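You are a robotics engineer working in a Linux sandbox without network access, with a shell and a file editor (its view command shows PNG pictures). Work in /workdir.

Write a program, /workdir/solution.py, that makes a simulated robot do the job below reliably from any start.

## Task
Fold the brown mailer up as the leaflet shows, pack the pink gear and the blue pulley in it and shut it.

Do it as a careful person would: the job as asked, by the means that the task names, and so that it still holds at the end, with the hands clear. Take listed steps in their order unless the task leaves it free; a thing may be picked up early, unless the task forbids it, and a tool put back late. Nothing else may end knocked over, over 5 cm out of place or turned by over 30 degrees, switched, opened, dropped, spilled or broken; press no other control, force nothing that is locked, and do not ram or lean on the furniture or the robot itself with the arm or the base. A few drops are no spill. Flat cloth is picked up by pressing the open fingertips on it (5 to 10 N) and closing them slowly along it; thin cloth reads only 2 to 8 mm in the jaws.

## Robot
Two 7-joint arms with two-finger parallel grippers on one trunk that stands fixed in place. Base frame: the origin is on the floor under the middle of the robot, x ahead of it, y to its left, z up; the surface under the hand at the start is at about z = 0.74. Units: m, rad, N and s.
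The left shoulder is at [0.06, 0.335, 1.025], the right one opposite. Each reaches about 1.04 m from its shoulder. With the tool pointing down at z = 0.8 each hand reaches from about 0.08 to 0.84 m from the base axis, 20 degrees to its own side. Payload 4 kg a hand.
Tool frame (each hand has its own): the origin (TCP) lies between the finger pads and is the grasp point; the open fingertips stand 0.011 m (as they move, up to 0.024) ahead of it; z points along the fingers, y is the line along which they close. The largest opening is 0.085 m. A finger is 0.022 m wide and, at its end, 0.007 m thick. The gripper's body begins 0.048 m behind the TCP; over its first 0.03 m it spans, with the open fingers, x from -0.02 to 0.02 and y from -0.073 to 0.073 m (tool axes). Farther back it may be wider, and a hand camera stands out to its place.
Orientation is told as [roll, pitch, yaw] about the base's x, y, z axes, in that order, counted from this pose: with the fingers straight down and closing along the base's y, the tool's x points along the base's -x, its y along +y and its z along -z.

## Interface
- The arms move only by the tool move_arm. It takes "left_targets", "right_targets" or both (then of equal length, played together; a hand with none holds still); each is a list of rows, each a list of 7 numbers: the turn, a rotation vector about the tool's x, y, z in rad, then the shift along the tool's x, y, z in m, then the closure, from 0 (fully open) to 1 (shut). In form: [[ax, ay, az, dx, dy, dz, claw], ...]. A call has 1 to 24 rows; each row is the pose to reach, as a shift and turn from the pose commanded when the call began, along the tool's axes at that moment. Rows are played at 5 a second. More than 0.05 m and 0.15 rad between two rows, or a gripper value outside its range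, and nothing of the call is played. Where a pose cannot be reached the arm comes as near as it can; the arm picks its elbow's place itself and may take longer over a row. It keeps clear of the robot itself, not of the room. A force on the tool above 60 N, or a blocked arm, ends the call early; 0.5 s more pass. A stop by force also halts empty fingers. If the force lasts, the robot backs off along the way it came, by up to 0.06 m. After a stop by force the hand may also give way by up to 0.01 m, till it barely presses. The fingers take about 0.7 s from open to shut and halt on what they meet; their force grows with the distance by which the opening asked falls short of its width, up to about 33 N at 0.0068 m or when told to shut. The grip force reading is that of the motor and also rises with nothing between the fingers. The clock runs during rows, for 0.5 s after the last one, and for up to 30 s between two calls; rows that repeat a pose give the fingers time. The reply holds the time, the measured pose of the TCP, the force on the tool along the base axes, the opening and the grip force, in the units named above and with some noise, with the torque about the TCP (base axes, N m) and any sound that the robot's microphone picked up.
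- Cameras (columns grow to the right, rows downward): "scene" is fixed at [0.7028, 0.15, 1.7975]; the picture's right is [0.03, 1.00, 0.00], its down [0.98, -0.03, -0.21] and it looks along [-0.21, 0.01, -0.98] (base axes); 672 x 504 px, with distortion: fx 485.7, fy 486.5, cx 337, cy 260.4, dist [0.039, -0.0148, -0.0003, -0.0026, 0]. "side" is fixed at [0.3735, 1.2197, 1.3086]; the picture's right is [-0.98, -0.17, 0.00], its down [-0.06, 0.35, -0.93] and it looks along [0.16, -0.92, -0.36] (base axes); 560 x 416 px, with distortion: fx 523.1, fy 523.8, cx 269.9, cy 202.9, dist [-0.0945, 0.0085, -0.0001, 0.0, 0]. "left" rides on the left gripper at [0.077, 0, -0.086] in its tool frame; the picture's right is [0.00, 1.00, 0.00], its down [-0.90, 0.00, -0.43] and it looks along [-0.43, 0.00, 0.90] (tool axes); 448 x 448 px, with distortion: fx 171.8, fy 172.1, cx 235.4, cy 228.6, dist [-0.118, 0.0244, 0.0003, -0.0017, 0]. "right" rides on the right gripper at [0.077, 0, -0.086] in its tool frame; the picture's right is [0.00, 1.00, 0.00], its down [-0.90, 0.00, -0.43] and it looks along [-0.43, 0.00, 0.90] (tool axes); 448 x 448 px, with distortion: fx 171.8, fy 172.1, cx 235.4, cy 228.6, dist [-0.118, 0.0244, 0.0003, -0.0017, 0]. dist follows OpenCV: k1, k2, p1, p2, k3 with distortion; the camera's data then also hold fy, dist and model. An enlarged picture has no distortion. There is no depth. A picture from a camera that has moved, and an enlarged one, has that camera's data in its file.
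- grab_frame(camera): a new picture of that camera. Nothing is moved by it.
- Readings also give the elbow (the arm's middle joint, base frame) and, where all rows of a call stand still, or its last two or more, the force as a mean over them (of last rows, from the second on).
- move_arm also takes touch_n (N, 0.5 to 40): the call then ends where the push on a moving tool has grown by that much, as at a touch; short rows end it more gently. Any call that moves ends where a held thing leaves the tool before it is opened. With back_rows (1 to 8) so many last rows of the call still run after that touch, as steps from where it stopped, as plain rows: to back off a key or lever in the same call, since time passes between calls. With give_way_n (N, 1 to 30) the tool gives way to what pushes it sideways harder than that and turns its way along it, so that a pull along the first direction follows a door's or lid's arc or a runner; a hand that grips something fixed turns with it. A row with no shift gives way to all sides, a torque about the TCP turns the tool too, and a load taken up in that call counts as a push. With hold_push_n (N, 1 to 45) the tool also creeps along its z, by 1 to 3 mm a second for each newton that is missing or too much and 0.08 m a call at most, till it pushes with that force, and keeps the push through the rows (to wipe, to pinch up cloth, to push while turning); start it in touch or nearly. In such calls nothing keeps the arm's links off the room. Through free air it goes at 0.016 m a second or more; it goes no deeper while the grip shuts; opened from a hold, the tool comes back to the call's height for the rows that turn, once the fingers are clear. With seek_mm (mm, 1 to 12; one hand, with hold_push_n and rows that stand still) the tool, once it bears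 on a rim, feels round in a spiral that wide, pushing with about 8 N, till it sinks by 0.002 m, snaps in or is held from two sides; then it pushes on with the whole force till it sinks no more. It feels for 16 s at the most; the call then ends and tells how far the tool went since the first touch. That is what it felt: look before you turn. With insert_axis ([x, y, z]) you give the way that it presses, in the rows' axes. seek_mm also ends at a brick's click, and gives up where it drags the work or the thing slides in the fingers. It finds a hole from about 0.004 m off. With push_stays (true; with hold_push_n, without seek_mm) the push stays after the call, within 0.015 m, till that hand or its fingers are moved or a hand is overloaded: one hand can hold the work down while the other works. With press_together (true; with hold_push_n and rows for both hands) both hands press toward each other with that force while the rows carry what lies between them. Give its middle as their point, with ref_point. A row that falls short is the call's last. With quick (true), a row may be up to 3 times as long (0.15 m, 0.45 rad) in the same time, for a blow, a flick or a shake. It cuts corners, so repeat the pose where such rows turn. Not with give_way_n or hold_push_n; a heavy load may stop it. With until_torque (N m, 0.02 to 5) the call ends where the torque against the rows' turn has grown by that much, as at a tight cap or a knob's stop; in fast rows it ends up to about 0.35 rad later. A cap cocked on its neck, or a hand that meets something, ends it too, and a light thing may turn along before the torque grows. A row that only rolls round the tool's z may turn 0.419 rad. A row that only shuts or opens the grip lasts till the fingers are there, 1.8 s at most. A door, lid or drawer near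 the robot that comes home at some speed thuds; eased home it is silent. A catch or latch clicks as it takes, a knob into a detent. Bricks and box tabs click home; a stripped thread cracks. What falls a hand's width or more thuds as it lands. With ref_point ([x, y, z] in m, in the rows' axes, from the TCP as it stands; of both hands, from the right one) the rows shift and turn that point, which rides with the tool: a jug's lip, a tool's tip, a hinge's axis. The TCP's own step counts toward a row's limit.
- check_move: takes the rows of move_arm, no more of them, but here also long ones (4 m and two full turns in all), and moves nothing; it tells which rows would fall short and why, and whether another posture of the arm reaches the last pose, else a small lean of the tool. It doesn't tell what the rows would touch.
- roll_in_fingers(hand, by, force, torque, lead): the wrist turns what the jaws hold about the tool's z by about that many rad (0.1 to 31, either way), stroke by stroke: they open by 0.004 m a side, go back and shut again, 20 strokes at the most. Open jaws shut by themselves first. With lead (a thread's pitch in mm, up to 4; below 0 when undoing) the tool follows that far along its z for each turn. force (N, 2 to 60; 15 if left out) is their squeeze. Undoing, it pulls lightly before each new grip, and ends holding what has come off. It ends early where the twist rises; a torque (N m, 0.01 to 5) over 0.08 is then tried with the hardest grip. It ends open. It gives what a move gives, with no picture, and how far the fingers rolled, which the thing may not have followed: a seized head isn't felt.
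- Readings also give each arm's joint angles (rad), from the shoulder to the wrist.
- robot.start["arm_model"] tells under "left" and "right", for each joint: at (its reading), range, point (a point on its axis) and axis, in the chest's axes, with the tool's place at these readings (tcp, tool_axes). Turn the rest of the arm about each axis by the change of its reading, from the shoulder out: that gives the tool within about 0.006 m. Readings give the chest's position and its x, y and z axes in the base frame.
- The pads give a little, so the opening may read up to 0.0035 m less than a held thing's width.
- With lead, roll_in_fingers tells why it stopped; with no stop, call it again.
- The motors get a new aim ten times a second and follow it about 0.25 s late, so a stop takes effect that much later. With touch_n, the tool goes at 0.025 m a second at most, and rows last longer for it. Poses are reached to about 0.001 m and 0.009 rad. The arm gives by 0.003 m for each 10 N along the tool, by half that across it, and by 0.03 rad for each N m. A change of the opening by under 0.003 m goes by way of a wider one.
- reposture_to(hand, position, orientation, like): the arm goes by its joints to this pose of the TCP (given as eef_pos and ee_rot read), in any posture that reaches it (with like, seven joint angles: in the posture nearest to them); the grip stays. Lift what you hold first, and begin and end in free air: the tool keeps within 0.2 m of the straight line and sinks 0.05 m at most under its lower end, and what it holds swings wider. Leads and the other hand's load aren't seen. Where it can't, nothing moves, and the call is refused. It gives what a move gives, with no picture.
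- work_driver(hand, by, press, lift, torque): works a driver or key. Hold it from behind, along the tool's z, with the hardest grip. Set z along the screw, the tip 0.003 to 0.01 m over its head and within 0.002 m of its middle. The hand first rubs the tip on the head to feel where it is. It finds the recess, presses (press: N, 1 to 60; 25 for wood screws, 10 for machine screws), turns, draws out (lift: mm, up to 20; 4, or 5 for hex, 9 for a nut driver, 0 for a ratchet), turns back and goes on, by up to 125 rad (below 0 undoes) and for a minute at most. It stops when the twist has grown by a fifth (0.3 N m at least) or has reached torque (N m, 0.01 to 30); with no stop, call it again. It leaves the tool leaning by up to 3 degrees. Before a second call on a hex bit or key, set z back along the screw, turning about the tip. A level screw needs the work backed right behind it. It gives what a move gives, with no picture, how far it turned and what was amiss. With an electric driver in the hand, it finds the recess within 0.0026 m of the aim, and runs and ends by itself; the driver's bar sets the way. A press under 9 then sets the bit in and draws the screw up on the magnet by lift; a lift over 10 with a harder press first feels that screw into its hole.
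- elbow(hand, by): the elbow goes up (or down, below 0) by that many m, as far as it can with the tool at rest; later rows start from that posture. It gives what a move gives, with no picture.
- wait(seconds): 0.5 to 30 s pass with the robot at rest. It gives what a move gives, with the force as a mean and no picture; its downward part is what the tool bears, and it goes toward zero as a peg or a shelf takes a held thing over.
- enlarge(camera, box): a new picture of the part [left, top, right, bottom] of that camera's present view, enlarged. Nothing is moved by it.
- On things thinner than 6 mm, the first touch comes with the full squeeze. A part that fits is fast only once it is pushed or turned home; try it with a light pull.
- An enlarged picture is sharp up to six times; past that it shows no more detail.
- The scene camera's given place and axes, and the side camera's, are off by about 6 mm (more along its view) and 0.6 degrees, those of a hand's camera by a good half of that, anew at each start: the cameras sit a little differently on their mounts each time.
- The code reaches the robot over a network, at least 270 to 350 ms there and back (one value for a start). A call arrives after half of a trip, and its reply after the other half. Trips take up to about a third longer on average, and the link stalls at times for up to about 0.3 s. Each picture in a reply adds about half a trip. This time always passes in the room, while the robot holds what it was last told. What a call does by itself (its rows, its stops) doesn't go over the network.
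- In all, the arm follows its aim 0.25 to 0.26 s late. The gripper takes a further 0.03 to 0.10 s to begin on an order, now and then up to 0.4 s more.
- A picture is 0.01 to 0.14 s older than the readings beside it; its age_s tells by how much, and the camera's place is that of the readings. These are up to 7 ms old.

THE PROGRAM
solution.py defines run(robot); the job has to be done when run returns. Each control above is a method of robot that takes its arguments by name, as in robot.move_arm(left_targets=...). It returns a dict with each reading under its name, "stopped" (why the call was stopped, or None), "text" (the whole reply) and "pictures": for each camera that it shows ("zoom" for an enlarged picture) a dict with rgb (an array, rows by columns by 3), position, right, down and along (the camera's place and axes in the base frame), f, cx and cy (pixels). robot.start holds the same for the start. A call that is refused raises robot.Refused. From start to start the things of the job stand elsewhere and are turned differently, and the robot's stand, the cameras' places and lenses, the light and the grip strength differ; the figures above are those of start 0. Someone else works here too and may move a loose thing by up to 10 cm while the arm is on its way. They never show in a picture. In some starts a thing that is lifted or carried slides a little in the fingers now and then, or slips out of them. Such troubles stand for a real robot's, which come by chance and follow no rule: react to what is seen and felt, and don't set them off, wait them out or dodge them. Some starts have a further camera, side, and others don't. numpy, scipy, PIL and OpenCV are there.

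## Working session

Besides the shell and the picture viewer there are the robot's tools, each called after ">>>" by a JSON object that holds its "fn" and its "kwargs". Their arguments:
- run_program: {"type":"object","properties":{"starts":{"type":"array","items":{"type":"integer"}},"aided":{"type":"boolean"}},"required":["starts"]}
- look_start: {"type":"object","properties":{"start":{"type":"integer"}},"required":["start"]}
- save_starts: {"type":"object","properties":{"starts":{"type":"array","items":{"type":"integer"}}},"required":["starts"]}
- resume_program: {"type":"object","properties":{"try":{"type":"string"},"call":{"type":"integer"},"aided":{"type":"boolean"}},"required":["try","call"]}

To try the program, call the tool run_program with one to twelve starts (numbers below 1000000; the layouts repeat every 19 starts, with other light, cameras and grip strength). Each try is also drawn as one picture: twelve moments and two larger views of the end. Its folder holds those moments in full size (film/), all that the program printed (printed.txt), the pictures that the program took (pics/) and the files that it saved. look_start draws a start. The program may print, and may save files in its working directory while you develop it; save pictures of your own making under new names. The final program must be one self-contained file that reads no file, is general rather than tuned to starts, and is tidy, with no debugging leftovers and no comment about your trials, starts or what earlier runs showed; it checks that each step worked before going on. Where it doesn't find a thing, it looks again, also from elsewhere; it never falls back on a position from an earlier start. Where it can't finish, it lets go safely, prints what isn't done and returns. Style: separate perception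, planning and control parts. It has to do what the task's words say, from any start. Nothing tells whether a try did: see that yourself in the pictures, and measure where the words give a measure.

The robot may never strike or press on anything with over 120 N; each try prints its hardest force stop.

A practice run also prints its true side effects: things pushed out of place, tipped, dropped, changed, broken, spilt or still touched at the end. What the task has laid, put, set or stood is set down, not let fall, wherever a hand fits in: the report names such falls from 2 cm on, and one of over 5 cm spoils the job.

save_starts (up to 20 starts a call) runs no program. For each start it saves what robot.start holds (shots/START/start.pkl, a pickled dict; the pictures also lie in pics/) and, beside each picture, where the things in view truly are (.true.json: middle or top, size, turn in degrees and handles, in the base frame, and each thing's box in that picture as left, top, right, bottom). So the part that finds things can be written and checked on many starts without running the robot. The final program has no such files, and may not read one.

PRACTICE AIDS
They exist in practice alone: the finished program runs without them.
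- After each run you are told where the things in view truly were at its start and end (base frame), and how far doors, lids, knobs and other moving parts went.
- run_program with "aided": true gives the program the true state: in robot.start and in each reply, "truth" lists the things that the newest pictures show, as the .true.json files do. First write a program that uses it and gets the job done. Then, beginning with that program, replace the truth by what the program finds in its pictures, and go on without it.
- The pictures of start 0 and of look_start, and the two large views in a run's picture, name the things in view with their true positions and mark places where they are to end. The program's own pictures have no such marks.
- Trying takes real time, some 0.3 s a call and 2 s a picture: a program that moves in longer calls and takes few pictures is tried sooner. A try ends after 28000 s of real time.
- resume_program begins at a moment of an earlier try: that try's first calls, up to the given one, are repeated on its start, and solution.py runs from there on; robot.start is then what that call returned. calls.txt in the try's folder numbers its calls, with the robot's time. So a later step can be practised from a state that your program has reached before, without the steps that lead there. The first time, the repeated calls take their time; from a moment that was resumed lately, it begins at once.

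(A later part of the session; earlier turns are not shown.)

```bash
cd /workdir/my && cat s4.py s5.py e7.py e26.py e27.py e22.py e23.py e24.py e25.py; cat lg.sh show.py t1.py t2.py src/overlay.py col.py
```

```text
TILT = turn(EX, 6, (0, -8, 40))
def SW(s, w=0, z=30): return TILT * aim((s * 85, -8, z), EZ, -EY, w)
def hold_side(b, s):
    h = HAND[s]; b.go(h, SW(s, 34, 110)); b.go(h, SW(s, 34), step=15); b.go(h, SW(s))
def raise_side(b, s, G, pivot=130):
    h, o = HAND[s], HAND[-s]; roll = lambda r: turn(EY, -s * r * 345 / (215 + pivot), (-s * pivot, 0, 1))
    q = roll(10) * chain(s, 0, 10)
    b.both(*([[roll(10) * G], [(q * IN(s, 44)).backed(90)]][::s])); b.st('pre', h, True)
    b.go(h, (q * IN(s, 44)), step=10); b.go(h, q * IN(s), step=10); b.st('pinch', (L, R))
    b.both(*([[roll(5) * G, G], [roll(5) * chain(s, 10, 10) * IN(s), chain(s, 22, 8) * IN(s)]][::s]), spin=4); b.st('t22', (L, R))
    b.go(h, *[chain(s, t, 4 * (t < 80)) * IN(s) for t in (32, 42, 52, 62, 72, 82, 91)], spin=5); b.st('t91', h)
    b.wait(3); b.go(h, *[chain(s, t, 0) * IN(s) for t in (80, 66, 52)]); b.grip(h, 30); b.go(h, b.at(h).backed(80), step=20); b.st('free', h)
def roll_in(b, s):
    h = HAND[s]; T = lambda X, z, lean, w: TILT * aim((s * X, -8, z), outward(s, lean), -EY, w, at=(0, -s * w / 2, 0))
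    b.go(h, T(255, 70, 50, 60), T(250, 16, 50, 60)); b.go(h, T(195, 16, 50, 60), T(150, 36, 50, 60), step=15); b.st('x150', h)
    b.go(h, T(112, 42, 50, 60), T(91, 42, 50, 60), step=8); b.st('x90', h)
    b.go(h, T(91, 50, 32, 42), spin=4); b.st('l32', h)
    b.go(h, T(91, 52, 25, 26), spin=2); b.st('l25', h)
    b.go(h, T(91, 48, 20, 45), spin=3); b.st('l20', h)
    b.go(h, T(91, 36, 0, 45), spin=4); b.st('l0', h)
    b.go(h, T(91, 24, 0, 34), step=3); b.st('w34', h)
    for w in (26, 20, 15, 11):
        b.go(h, T(91, 24 + (34 - w) / 8, 0, w), step=2); b.st(f'w{w}', h)
    b.go(h, T(89.5, 27, 0, 7.5), step=2); b.st('w7', h)
    b.go(h, T(89.5, 17, 0, 7.5), step=2); b.st('z17', h)
    b.go(h, T(95, 20, 0, 20), step=2); b.st('open', h)
    b.go(h, T(95, 130, 0, 20)); b.st('away', h); b.zoom(h, (s * 70, 0, 40), 90, 'g3')
def preset(b, s, top=205):
    h = HAND[s]
    def T(th, d, r=34, gap=1.5, lean=50):
        P = (side(s, th) * side(s, min(d, 90), 149.4) * side(s, max(d - 90, 0), 156.1))((s * (156.1 + r), -8, 1.5 - gap))
        return TILT * aim(P, outward(s, lean), -EY, 0, at=(0, 13 * s * np.clip((th + d - 180 + lean) / 12, -1, 1), 0))
    b.go(h, T(48, 0, gap=22, lean=70).backed(70), T(48, 0, gap=16, lean=70)); b.st('near', h)
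    b.go(h, T(60, 0, lean=66), T(75, 0, lean=60), T(90, 0, lean=55), step=12); b.st('t90', h)
    for ds in ((15, 30, 45, 60), (75, 90), (102, top - 90)):
        b.go(h, *[T(90, d) for d in ds], step=8); b.st(f'd{ds[-1]}', h)
    b.wait(3); b.zoom(h, (s * 70, 0, 60), 90, 'g0')
    b.go(h, T(90, 90), T(90, 60), T(75, 55), T(55, 55, gap=6), T(55, 55, gap=6).moved(EX * s * 70), step=15); b.st('free', h)
def jaws(p1, p2, cam, back):
    """the pose with the inner edges of the two fingertips at p1 and p2"""
    y = unit(p2 - p1); z = np.cross(cam, y); z = z if z @ back > 0 else -z
    return aim((p1 + p2) / 2, z, cam, np.linalg.norm(p2 - p1))
def roll_in(b, s):
    h = HAND[s]; T = lambda X, z, lean, w: TILT * aim((s * X, -8, z), outward(s, lean), -EY, w, at=(0, -s * w / 2, 0))
    def D(th, the, r1, r2):
        p1 = side(s, th)((s * (149.4 - r1), -8, -1)); k = side(s, th)((s * 153, -8, 4))
        p2 = k + r2 * vec(s * cos(the), 0, sin(the)) + 2 * vec(s * sin(the), 0, -cos(the))
        return TILT * jaws(p1, p2, -EY, outward(s, 40))
    b.go(h, T(215, 50, 62, 72), T(170, 20, 62, 72)); b.go(h, T(128, 24, 62, 72), T(105, 30, 60, 72), step=10); b.st('x105', h)
    for a in ((90, 150, 30, 44), (90, 180, 30, 42), (90, 210, 31, 41)):
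        b.go(h, D(*a), spin=4, step=6); b.st(f'th{a[1]}', h); b.zoom(h, (s * 70, 0, 60), 90, f'g{a[1] // 30 - 4}')
    for w in (34, 26, 20, 15, 11):
        b.go(h, T(91, 26 + (34 - w) / 20, 0, w), step=2, spin=4); b.st(f'w{w}', h)
    b.go(h, T(89.5, 27, 0, 7.5), step=2); b.st('w7', h)
    b.go(h, T(89.5, 17, 0, 7.5), step=2); b.st('z17', h)
    b.go(h, T(95, 20, 0, 20), step=2); b.st('open', h)
    b.go(h, T(95, 130, 0, 20)); b.st('away', h); b.zoom(h, (s * 70, 0, 40), 90, 'g4')
def pack(b, s, name):
    h = HAND[s]; P = b.M.inv()(vec(*b.truth[name]['centre']) * 1000)
    T = lambda x, y, z, w: turn(EX, 6, (x, y, 8)) * aim((x, y, z), EZ, -EY, w)
    b.go(h, T(P[0], P[1], 260, 70), T(P[0], P[1], 60, 70)); b.go(h, T(P[0], P[1], 3, 70), step=15); b.go(h, T(P[0], P[1], 3, 42)); b.wait(.5); b.st('got', h)
    b.go(h, T(P[0], P[1], 60, 42), T(s * 200, -8, 120, 42), T(s * 28, -6, 120, 42)); b.go(h, T(s * 28, -6, 6.5, 42), step=12); b.st('down', h)
    b.go(h, T(s * 28, -6, 6.5, 58)); b.go(h, T(s * 28, -6, 120, 58), T(s * 220, -20, 170, 58))
def touch(P, n, back, cam):
    q = aim(P, back, cam); k = np.clip(q.R.T @ n / .2, -1, 1)
    return aim(P, back, cam, 0, at=(-11 * k[0], -13 * k[1], 0))
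def LID(phi=0): return back(89) * lid(phi)
def LP(s, w=0, g=25, X=60, Y=178, z=1.5): return aim((s * X, Y, z), vec(s * cos(g), sin(g), 0), EY, w)
def hold_lid(b, s):
    h = HAND[s]; b.go(h, (LID() * LP(s, 36)).backed(110)); b.go(h, LID() * LP(s, 36), step=15); b.go(h, LID() * LP(s)); b.st('holdl', h, True)
def wing(b, s, top=165):
    h = HAND[s]
    def T(a, gap=0, g=20):
        W = side(s, a, 77.3); be = np.interp(a, (0, 90, 170), (-10, 0, 25))
        return LID() * touch(W((s * 109, 175, -gap)), -W.R[:, 2], vec(s * cos(g) * cos(be), sin(g), cos(g) * sin(be)), EY)
    b.go(h, T(0, 14).backed(80)); b.go(h, T(0, 14), step=20); b.st('near', h, True)
    b.go(h, *[T(a) for a in np.linspace(0, 135, 10)], step=10); b.st('w135', (L, R))
    b.go(h, T(150), T(top), step=5); b.wait(3); b.st('wtop', (L, R)); b.zoom('scene', (0, 50, 100), 150, f'g{s + 1}')
    b.go(h, T(140), T(115), T(95, 5), T(95, 5).backed(50), step=15); b.st('free', h)
def wing_pinch(b, s, g=12, Y=186):
    h = HAND[s]
    def D(a, r, out=0):
        q = jaws(vec(s * (77.3 - r), Y, -1 - out), side(s, a, 77.3)((s * (77.3 + r), Y, -1 - out)), EY, s * EX)
        return LID() * turn(np.cross(-q.R[:, 2], EY), g, q.t) * q
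    b.go(h, D(90, 24, 6).backed(45)); b.go(h, D(90, 24, 6), step=10); b.st('die', h, True)
    b.go(h, D(95, 23), D(120, 22), D(145, 20), spin=4); b.st('d145', (L, R))
    b.go(h, LID() * LP(s, 12, g, 59, Y, 3), LID() * LP(s, 0, g, 59, Y, 3), spin=4); b.wait(1); b.st('pinch', (L, R))
    return LP(s, 0, g, 59, Y, 3)
def TK(phi, a, gap=0, X=10, r=30):
    W = LID(phi) * tuck(a); return touch(W((X, 212.1 + r, -gap)), -W.R[:, 2], outward(-1, 48), -EY)
def TOP(phi, gap=0, X=0, Y=196):
    W = LID(phi); return touch(W((X, Y, -gap)), -W.R[:, 2], outward(-1, 30), -EY)
def front(b):
    b.both([b.P('left', (-60, 0, 150), 0), b.P('left', (20, 25, 90), 90, (0, 15))], [b.P('right', (60, -140, 150), 270)])
    b.see('g0')
    b.hold('left', (20, 5), 90, (0, 15), F=(0, 4, 30)); b.st('hold', 'left', False)
    h = 'right'; X = 25
    T = lambda y, z, tilt=0, d=0: b.P(h, (X, y, z), 270, (0, -tilt), at=(-11, 0, -d))
    b.go(h, T(-118, 40), T(-118, 8)); b.go(h, T(-118, 0), T(-112.5, -.3), T(-104, -.3), step=3); b.st('edge', h, False)
    way = [T(-51.5 - 61 * np.cos(rad(a)) + 8.5, 61 * np.sin(rad(a)) - .3) for a in np.linspace(0, 30, 10)[1:]]
    b.play({h: way}); b.st('pried', h, False)
    b.go(h, T(-120, 28), T(-120, 6), step=10); b.locate(); b.st('free', h, False)
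    a0 = b.truth['brown mailer front wall']['now']; d = 61 * np.sin(rad(a0)) - .5
    b.go(h, T(-118, .5), T(-51.5 - 61 * np.cos(rad(a0)) + 6, .5), step=4); b.st('edge2', h, False)
    way = [T(-51.5 - 61 * np.cos(rad(a)) + 6, 61 * np.sin(rad(a)), (a - a0) * .7, d) for a in np.linspace(a0, 42, 10)[1:]]
    b.play({h: way}); b.st('pried2', h, False)
    b.go(h, T(-75, 36, 20), T(-60, 38, 12), step=4); b.st('push', h, False)
    for y in (-48, -42, -38, -34):
        b.go(h, T(y, 38, 10), step=4); b.st(f'y{y}', h, False)
        b.go(h, T(-72, 38, 10), step=6); b.st(' back', h, False)
    b.st('L', 'left'); b.zoom('scene', (0, -50, 30), 150, 'g1')
def run(robot):
    b = Bot(robot); b.locate(); front(b)
def run(robot):
    b = Bot(robot); b.M = shift(450, 0, 740) * turn(EZ, -90); b.yaw = -90
    b.go(L, aim((-220, 0, 200), EZ, -EY, 60)); b.grip(R, 30); b.go(R, SW(1, 30, 130), aim((220, -20, 170), EZ, -EY, 60)); b.see(half=400); b.st('free')
    pack(b, -1, 'pink gear'); pack(b, 1, 'blue pulley'); b.see('g5', P=(0, 0, 30), half=150); b.st('packed')
    hold_lid(b, -1); wing(b, 1); wing_pinch(b, 1)
    b.grip(L, 36); b.go(L, b.at(L).backed(90), step=15); b.st('lfree', L)
    wing(b, -1); b.see('g4', P=(0, 50, 100), half=150); b.st('end')
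def run(robot):
    b = Bot(robot); b.M = shift(450, 3, 740) * turn(EZ, -93); b.yaw = -93
    G = LID().inv() * b.at(R); G.w = 0
    S = shift(470, 60, 740) * turn(EZ, -90)
    b.both([aim((-220, 60, 250), outward(-1, 48), -EY)], [b.M.inv() * S * LID() * G], step=15); b.M = S; b.yaw = -90; b.see(P=(0, 0, 100), half=150); b.st('moved', R)
    b.go(L, TK(0, 0, 20).backed(70), TK(0, 0, 20)); b.st('near', L)
    for As in ((0, 15, 30, 45), (60, 75, 90), (100, 110, 120)):
        b.go(L, *[TK(0, a) for a in As], step=8); b.st(f'a{As[-1]}', (L, R))
    b.wait(2)
    for ph in ((10, 20, 30), (40, 50), (55, 60), (63, 67)):
        b.both([TK(p, 120) for p in ph], [LID(p) * G for p in ph], step=8, spin=4); b.st(f'p{ph[-1]}', (L, R), ph[-1] == 67)
    b.zoom(L, (0, -40, 70), 100, 'g0')
    q = TK(67, 100, 12); b.go(L, TK(67, 105, 3), q, q.moved(EZ * 55), TOP(67, 20), step=12); b.st('off', (L, R))
    b.go(L, TOP(67, 0), step=6); b.st('top', (L, R))
    b.grip(R, 14); b.go(R, b.at(R).backed(30), step=6); b.go(R, b.at(R).backed(40).moved(EZ * 40)); b.st('rfree', (L, R)); b.zoom(R, (50, 0, 70), 100, 'g1')
    for ph in (75, 82, 88, 92):
        b.go(L, TOP(ph), step=4); b.st(f'p{ph}', L)
    b.wait(3); b.go(L, TOP(90, 60), step=10); b.st('up', L); b.wait(5); b.zoom(L, (0, -30, 60), 120, 'g2'); b.see('g3', P=(0, 0, 50), half=150); b.st('end', L)
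def run(robot):
    b = Bot(robot); b.M = shift(458, 7, 740) * turn(EZ, -96); b.yaw = -96; s = 1
    h = HAND[s]; T = lambda X, z, lean, w: turn(EX, 6, (0, -8, 40)) * aim((s * X, -8, z), outward(s, lean), -EY, w, at=(0, -s * w / 2, 0))
    b.go(h, T(180, 110, 40, 60), T(160, 36, 50, 60)); b.go(h, T(112, 42, 50, 60), T(91, 42, 50, 60), step=10); b.st('x90', h)
    b.go(h, T(91, 42, 25, 52), T(91, 36, 0, 45), spin=4); b.st('l0', h)
    b.go(h, T(91, 24, 0, 34), step=3); b.st('w34', h)
    for w in (26, 20, 15, 11):
        b.go(h, T(91, 24 + (34 - w) / 8, 0, w), step=2); b.st(f'w{w}', h)
    b.go(h, T(89.5, 27, 0, 7.5), step=2); b.st('w7', h); b.zoom(h, (s * 70, 0, 40), 90, 'g2')
    for z in (22, 17, 12):
        b.go(h, T(89.5, z, 0, 7.5), step=2); b.st(f'z{z}', h)
    b.go(h, T(95, 14, 0, 20), step=2); b.st('open', h)
    b.go(h, T(95, 130, 0, 20)); b.st('away', h); b.zoom(h, (s * 70, 0, 40), 90, 'g3')
def run(robot):
    b = Bot(robot); b.M = shift(459, 8, 740) * turn(EZ, -96); b.yaw = -96
    hold_side(b, 1); b.st('hold', R)
    b.grip(L, 36); b.go(L, b.at(L).backed(90), step=15); b.see(P=(-60, 0, 30), half=150); b.st('free', L)
    S = shift(450, 0, 740) * turn(EZ, -90)
    b.go(R, b.M.inv() * S * SW(1), step=10, spin=3); b.M = S; b.yaw = -90; b.st('moved', R)
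    b.go(L, aim((-260, 0, 160), outward(-1, 50), -EY)); b.see(P=(-60, 0, 30), half=150); b.st('look', L)
    ear(b, -1, -1, b.ang('front wall'), (125, 145)); ear(b, -1, 1, b.ang('back wall'), (125, 150))
    raise_side(b, -1, SW(1), 90)
    roll_in(b, -1)
    b.see('g4', P=(0, 0, 30), half=150); b.st('end')
def run(robot):
    b = Bot(robot); b.M = shift(450, 0, 740) * turn(EZ, -90); b.yaw = -90; s = -1
    h = HAND[s]; T = lambda X, z, lean, w: TILT * aim((s * X, -8, z), outward(s, lean), -EY, w, at=(0, -s * w / 2, 0))
    b.go(h, T(255, 70, 50, 60), T(250, 16, 50, 60)); b.go(h, T(195, 16, 50, 60), T(150, 36, 50, 60), step=15); b.st('x150', h); b.zoom(h, (s * 90, 0, 80), 90, 'g0')
    for i, (X, z) in enumerate(((135, 38), (122, 40), (112, 42), (101, 42), (91, 42))):
        b.go(h, T(X, z, 50, 60), step=8); b.st(f'x{X}', h)
        b.zoom(h, (s * 70, 0, 80), 90, f'g{i + 1}')
def run(robot):
    b = Bot(robot); b.M = shift(450, 0, 740) * turn(EZ, -90); b.yaw = -90; s = -1
    preset(b, s); roll_in(b, s); b.see('g5', P=(0, 0, 30), half=150); b.st('end')
cat $(ls -d /workdir/runs/* | tail -1)/log.txt | sed -E 's/ [lr](be|fe|iw|ow|wt)=[-0-9]*//g'
import sys,glob; sys.path.insert(0,'/workdir/my')
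from mont import *
d=sorted(glob.glob('/workdir/runs/*'))[-1] if len(sys.argv)<2 or sys.argv[1]=='-' else sorted(glob.glob('/workdir/runs/'+sys.argv[1]+'*'))[-1]
pat=sys.argv[2] if len(sys.argv)>2 else 'g*.png'
fs=sorted(glob.glob(d+'/'+pat))
cols=int(sys.argv[3]) if len(sys.argv)>3 else 3
sc=float(sys.argv[4]) if len(sys.argv)>4 else 0.8
if fs: mont(fs,min(cols,len(fs)),'/workdir/my/m1.png',sc,[f.split('/')[-1][:-4] for f in fs])
import sys,time,pickle; sys.path.insert(0,'/workdir/my')
exec(open('/workdir/my/src/a_geometry.py').read()+open('/workdir/my/src/b_perception.py').read())
from col import truth
np.set_printoptions(precision=1,suppress=True)
DOWN=np.diag([-1.,1,-1])
def spheres(S):
    out=[]
    for s in SIDES:
        n=NAME[s]; Q=Rotation.from_euler('xyz',S[n+'_ee_rot']).as_matrix()@DOWN
        out.append(robot_spheres(Frame(Q,np.array(S[n+'_eef_pos'])*1000+Q[:,2]*11,S[n+'_opening']*1000),np.array(S[n+'_elbow'])*1000,s))
    return np.vstack(out)
if __name__=='__main__':
  for i in range(19):
    S=pickle.load(open(f'/workdir/shots/{i}/start.pkl','rb')); T=truth(i); t0=time.time(); mid=vec(550,0,740)
    V=[View(c,S['pictures'][c],spheres(S),np.zeros(6)).balance(mid) for c in('scene','left','right')]
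    mat=find_mat(V,mid); p=search_mailer(V,lying(*mat,0),{},350,range(0,360,5)); t1=time.time()
    q,_,ag,err=fit_mailer(V,p,{},calibrate=True); m=T['brown mailer']; c=np.array(m['centre'])*1000
    o=f"{i:2d} mat{mat[:2]} coarse{(p.t-c)[:2]} {wrap(p.yaw-m['yaw']):.0f} fine{q.t-c} {wrap(q.yaw-m['yaw']):.1f} ag{ag:.2f} t{t1-t0:.1f}/{time.time()-t1:.1f}"
    for n in('pink gear','blue pulley'):
        o+=' |'+' '.join('-' if (f:=find_part(v,n,740,mat,500)) is None else str(np.round(f[:2]-np.array(T[n]['centre'][:2])*1000).astype(int)) for v in V)
    print(o)
import sys; sys.path.insert(0,'/workdir/my')
from t1 import *
from mont import mont
exec(open('/workdir/my/src/overlay.py').read())
ims=[]
for i in map(int,sys.argv[1:]):
    S=pickle.load(open(f'/workdir/shots/{i}/start.pkl','rb')); mid=vec(550,0,740); t0=time.time()
    V=[View(c,S['pictures'][c],spheres(S),np.zeros(6)).balance(mid) for c in('scene','left','right')]
    mat=find_mat(V,mid); p=search_mailer(V,lying(*mat,0),{},350,range(0,360,5)); q,_,ag,err=fit_mailer(V,p,{},calibrate=True); print(ag,err,time.time()-t0)
    ims+=[overlay(v,q,{}) for v in V]
mont(ims,3,'/workdir/my/m1.png',1)
def overlay(view, pose, folds, reach=4):
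    im = np.ascontiguousarray(view.picture['rgb'][:, :, ::-1]).copy(); im[view.clear < .5] //= 2
    k = 2; im = cv2.resize(im, None, fx=k, fy=k, interpolation=cv2.INTER_CUBIC)
    m = draw_mailer(folds, lambda p: (view.project(pose(p)) + .25) * k, im.shape[:2])
    cv2.drawContours(im, cv2.findContours(m, cv2.RETR_LIST, cv2.CHAIN_APPROX_NONE)[0], -1, (255, 255, 0), 1)
    for e in match_outline(view, pose, folds, reach)[2]: cv2.circle(im, tuple(int(v) for v in (e + .25) * k), 2, (0, 0, 255), -1)
    ys, xs = np.nonzero(m)
    if len(xs): im = im[max(0, ys.min() - 60):ys.max() + 60, max(0, xs.min() - 60):xs.max() + 60]
    f = 520 / max(im.shape[:2]); return cv2.resize(im, None, fx=f, fy=f, interpolation=cv2.INTER_AREA)
import json,glob,pickle,numpy as np,cv2
def truth(i):
    T={}
    for f in glob.glob(f'shots/{i}/pics/*.true.json'):
        for x in json.load(open(f))['things']: T[x['name']]=x
    return T
def proj(c,P):
    d=P-c['position']; z=d@c['along']; x=d@c['right']/z; y=d@c['down']/z; k=c.get('dist',np.zeros(5)); r=x*x+y*y; g=1+k[0]*r+k[1]*r*r
    return np.stack([c['cx']+c['f']*x*g,c['cy']+c['f']*y*g],-1)
if __name__=='__main__':
  for i in range(19):
    S=pickle.load(open(f'shots/{i}/start.pkl','rb')); T=truth(i); m=T['brown mailer']; a=np.radians(m['yaw']); R=np.array([[np.cos(a),-np.sin(a),0],[np.sin(a),np.cos(a),0],[0,0,1]])
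    W=lambda p: np.array(p)@R.T/1000+m['centre']
    card=W([(x,y,0) for x in(-50,0,50) for y in(-80,0,80,160)]); mat=W([(s*x,y,0) for s in(1,-1) for x,y in((160,80),(160,-80),(170,110),(150,130),(180,-75),(110,225),(150,-100))])
    out=f'{i:2d}'
    for n in('scene','left','right'):
        c=S['pictures'][n]; im=cv2.blur(c['rgb'].astype('f4'),(3,3))
        def col(P):
            uv=np.round(proj(c,P)).astype(int); ok=(uv>=0).all(1)&(uv[:,0]<im.shape[1])&(uv[:,1]<im.shape[0]); 
            if not ok.any(): return '     -      '
            v=np.median(im[uv[ok,1],uv[ok,0]],0); return f'{v[1]:3.0f} {np.log(v[0]/v[2]):5.2f} {np.log(v[1]/np.sqrt(v[0]*v[2])):5.2f}'
        out+=' | '+col(card)+' ; '+col(mat)
    print(out)
```

View /workdir/start0/pics/000_scene.png

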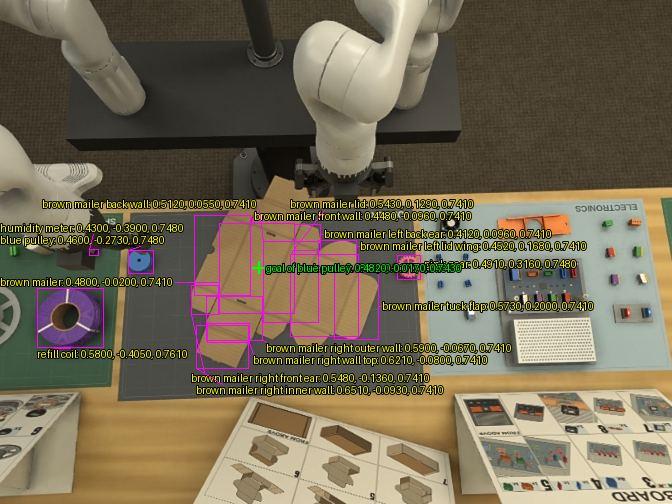

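```bash
cd /workdir && ls runs | head -60; ls runs/002*/ runs/002*/pics | head -40; ls runs/001* runs/001*/pics | head -30; cat my/e1.py
```

```text
002_start1
003_start1
004_start1
005_start1
006_start1
007_start1
008_start1
009_start1
010_start1
011_start1
012_start1
013_start1
014_start1
015_start1
016_start1
017_start1
018_start1
019_start2
020_start2
021_start2
022_start2
023_start2
024_start17
025_start2
026_start2
027_start2
028_start2
029_start2
030_start2
031_start2
032_start2
033_start2
034_start2
035_start2
036_start2
037_start2
038_start2
039_start2
040_start2
041_start2
042_start2
043_start2
044_start2
045_start2
046_start2
runs/002_start1/:
blank.png
blank_l.png
blank_r.png
blank_t.png
calls.txt
film
film.png
leaf_a.png
leaf_all.png
leaf_b.png
leaf_c.png
leaf_d.png
pics
printed.txt
solution.py

runs/002_start1/pics:
000_left.json
000_left.png
000_right.json
000_right.png
000_scene.json
000_scene.png
000_side.json
000_side.png
001_zoom.json
001_zoom.png
002_zoom.json
002_zoom.png
003_zoom.json
003_zoom.png
004_zoom.json
004_zoom.png
005_zoom.json
005_zoom.png
006_zoom.json
006_zoom.png
007_zoom.json
007_zoom.png
import time
def run(robot):
    b = Bot(robot)
    m = b.truth['brown mailer']; c = np.array(m['centre']); c[2] = 0.74; M = rz(rad(-78.7))
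    W = lambda x, y, z: c + M @ np.array([x, y, z]) / 1000
    Rd = rz(rad(11.3)) @ R0
    t=time.time()
    rep=b.go(left=[(W(-50, 0, 150), Rd, 1)], right=[(W(180, -150, 150), Rd, 1)])
    log(rep['text']); log(list(rep.keys())); log(list((rep.get('pictures') or {}).keys())); log('real',time.time()-t)
    b.state('above')
    b.zoom('side', W(-50,0,200), 0.14, 'g1')
    b.go(left=[(W(-50, 0, 40),)]); b.state('low')
    rep=b.go(left=[(W(-50, 0, 15),)], step=0.003, opts=dict(touch_n=2)); b.state('touch'); log(rep['text'])
    rep=b.play({'left':[(*b.cmd['left'],1)]*4}, hold_push_n=10, push_stays=True); b.state('push'); log(rep['text'])
    b.zoom('side', W(-50,0,40), 0.08, 'g2')
    b.go(right=[(W(70, -125, 100),),(W(70, -125, 40),)]); b.state('r low')
    rep=b.go(right=[(W(70, -125, 15),)], step=0.003, opts=dict(touch_n=2)); b.state('r touch')
    b.go(right=[(b.cmd['right'][0]+[0,0,0.0005],)]); b.state('r up')
    b.go(right=[(b.cmd['right'][0]+[0,0,0.0005],)]); b.state('r up')
    b.zoom('side', W(70,-125,20), 0.08, 'g3')
    b.zoom('scene', W(0,0,20), 0.25, 'g4')
    log('real',time.time()-t)ls: cannot access 'runs/001*': No such file or directory
ls: cannot access 'runs/001*/pics': No such file or directory
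```

View /workdir/runs/002_start1/leaf_all.png

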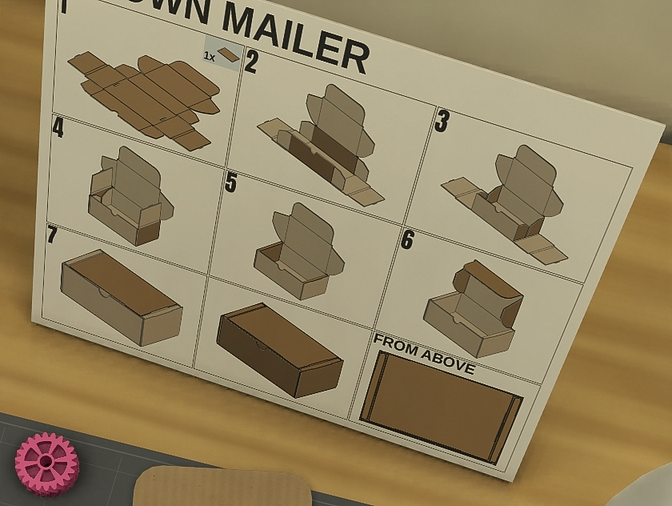

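```bash
cd /workdir && ls runs/046_start2/pics | wc -l; tail -5 runs/046_start2/calls.txt | cut -c1-200; cat my/e9.py my/e10.py my/e19.py my/e20.py | cut -c1-260; python3 - <<'E'
import json,glob
print([ (t['name']) for t in json.load(open('shots/2/pics/000_scene.true.json'))['things']])
print([t for t in json.load(open('shots/2/pics/000_scene.true.json'))['things'] if t['name'] in('brown mailer','brown mailer lid')])
E
```

```text
20
315 671.5 s move_arm
316 677.3 s wait
317 677.7 s grab_frame
318 678.2 s enlarge
319 678.7 s enlarge
def back(b):
    b.both([b.P('left', (-120, 0, 150), 270, (-30, 0))], [b.P('right', (150, -120, 150), 270, (15, 0)), b.P('right', (150, 100, 150), 180, (10, 0)), b.P('right', (30, 260, 100), 90, (0, -5))])
    b.see('g0')
    b.hold('left', (-72, 0), 270, (-38, 0), F=(-7, -2, 24)); b.st('hold', 'left', False); b.locate()
    h = 'right'; X = -10
    T = lambda r, a, tilt=-5, d=0: b.P(h, (X, 51.5 + r * np.cos(rad(a)), r * np.sin(rad(a))), 90, (0, tilt), at=(-11, 0, -d))
    b.go(h, T(223, 10), T(220, 2)); b.go(h, T(220, 0), T(214.5, -.1), T(212, -.1), step=3); edge_in(b, h, A(0,-1,0), 4.5); b.st('edge', h, False)
    r0 = b.L(b.cmd[h])[1] - 11 - 51.5; log(r0, np.round(A(*b.last['right_joint angles']),1))
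    for a0, a1 in ((0, 8), (8, 20), (20, 38)):
        b.play({h: [T(r0 - 1.3 * min(1, a / 20) ** 2, a) for a in np.linspace(a0, a1, 6)[1:]]}); b.st(f'a{a1}', h, False)
    b.st('held', h)
    b.go(h, T(228, 37), T(224, 25), T(222, 8), step=20); b.st('free', h)
def run(robot):
    b = Bot(robot); b.locate(); resync(b, ['left']); b.lift('left'); back(b)
def run(robot):
    b = Bot(robot); b.yaw = -90; b.c = A(0,0,740); out = []
    def rec():
        b.take(robot.wait(seconds=0.8))
        for h in ('left', 'right'):
            r = b.last; out.append(dict(h=h, cmd=b.cmd[h].copy(), meas=b.meas(h), F=A(*r[h+'_mean force']), T=A(*r[h+'_torque']), q=A(*r[h+'_joint angles']), pos=A(*r[h+'_eef_pos']), rot=A(*r[h+'_ee_rot'])))
    for (X, Y, lx, ly, dc) in ((190, 400, 0, 0, 0), (170, 400, 30, 0, 0), (170, 400, 15, -20, 0), (170, 520, 20, 15, 0), (170, 600, 0, -10, 0), (180, 480, 40, 0, 0), (170, 480, 0, 0, 90)):
        def pose(h, z, dx=0, dy=0):
            s = 1 if h == 'right' else -1
            q = b.P(h, (s * (X + dx), Y + dy, z), 270 - s * dc, (s * lx, ly)); R = toolR(q); q[2] += 11 * abs(R[2, 0]) + 7 * abs(R[2, 1]); return q
        go = lambda *a, **k: b.both([pose('left', *a)], [pose('right', *a)], **k)
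        go(70); go(6); rec(); go(-5, step=4); rec(); go(-11, step=4); rec()
        for d in ((3, 0), (0, 3), (-3, 0), (0, -3)): go(-11, *d, step=3); rec()
        go(6, step=6); go(70)
    pickle.dump((out, robot.start['arm_model']), open('cal.pkl', 'wb'))
def run(robot):
    b = Bot(robot); b.go(R, b.at(R).moved(vec(0, -200, 30))); b.see('g0')
    b.go(L, *upright(b, L, (-220, 0, 170), 120, 36)); b.see()
    hold_back(b, -1, b.ang('back wall')); b.see()
    roll_in(b, 1)
def run(robot):
    b = Bot(robot); b.M = shift(457, 6, 740) * turn(EZ, -96); b.yaw = -96
    b.grip(L, 36); b.go(L, b.at(L).backed(70), step=15)
    b.go(L, *upright(b, L, (-220, 0, 170), 120, 36)); b.see()
    hold_back(b, -1, b.ang('back wall')); b.see()
    roll_in(b, 1); b.see('g4', P=(60, 0, 30), half=150); b.st('end')
['brown mailer', 'pink gear', 'brown mailer inside', 'blue pulley', 'brown mailer right inner wall', 'brown mailer right wall top', 'brown mailer right back ear', 'brown mailer right outer wall', 'brown mailer right lid wing', 'refill coil', 'brown mailer left inner wall', 'brown mailer left wall top', 'brown mailer left back ear', 'humidity meter', 'heat sink', 'brown mailer left outer wall']
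[{'name': 'brown mailer', 'centre': [0.406, 0.007, 0.741], 'size': [0.176, 0.103, 0.003], 'yaw': -94.0, 'tilt': 0, 'foot_top_z': [0.74, 0.743], 'box': [293, 250, 379, 316]}]
```

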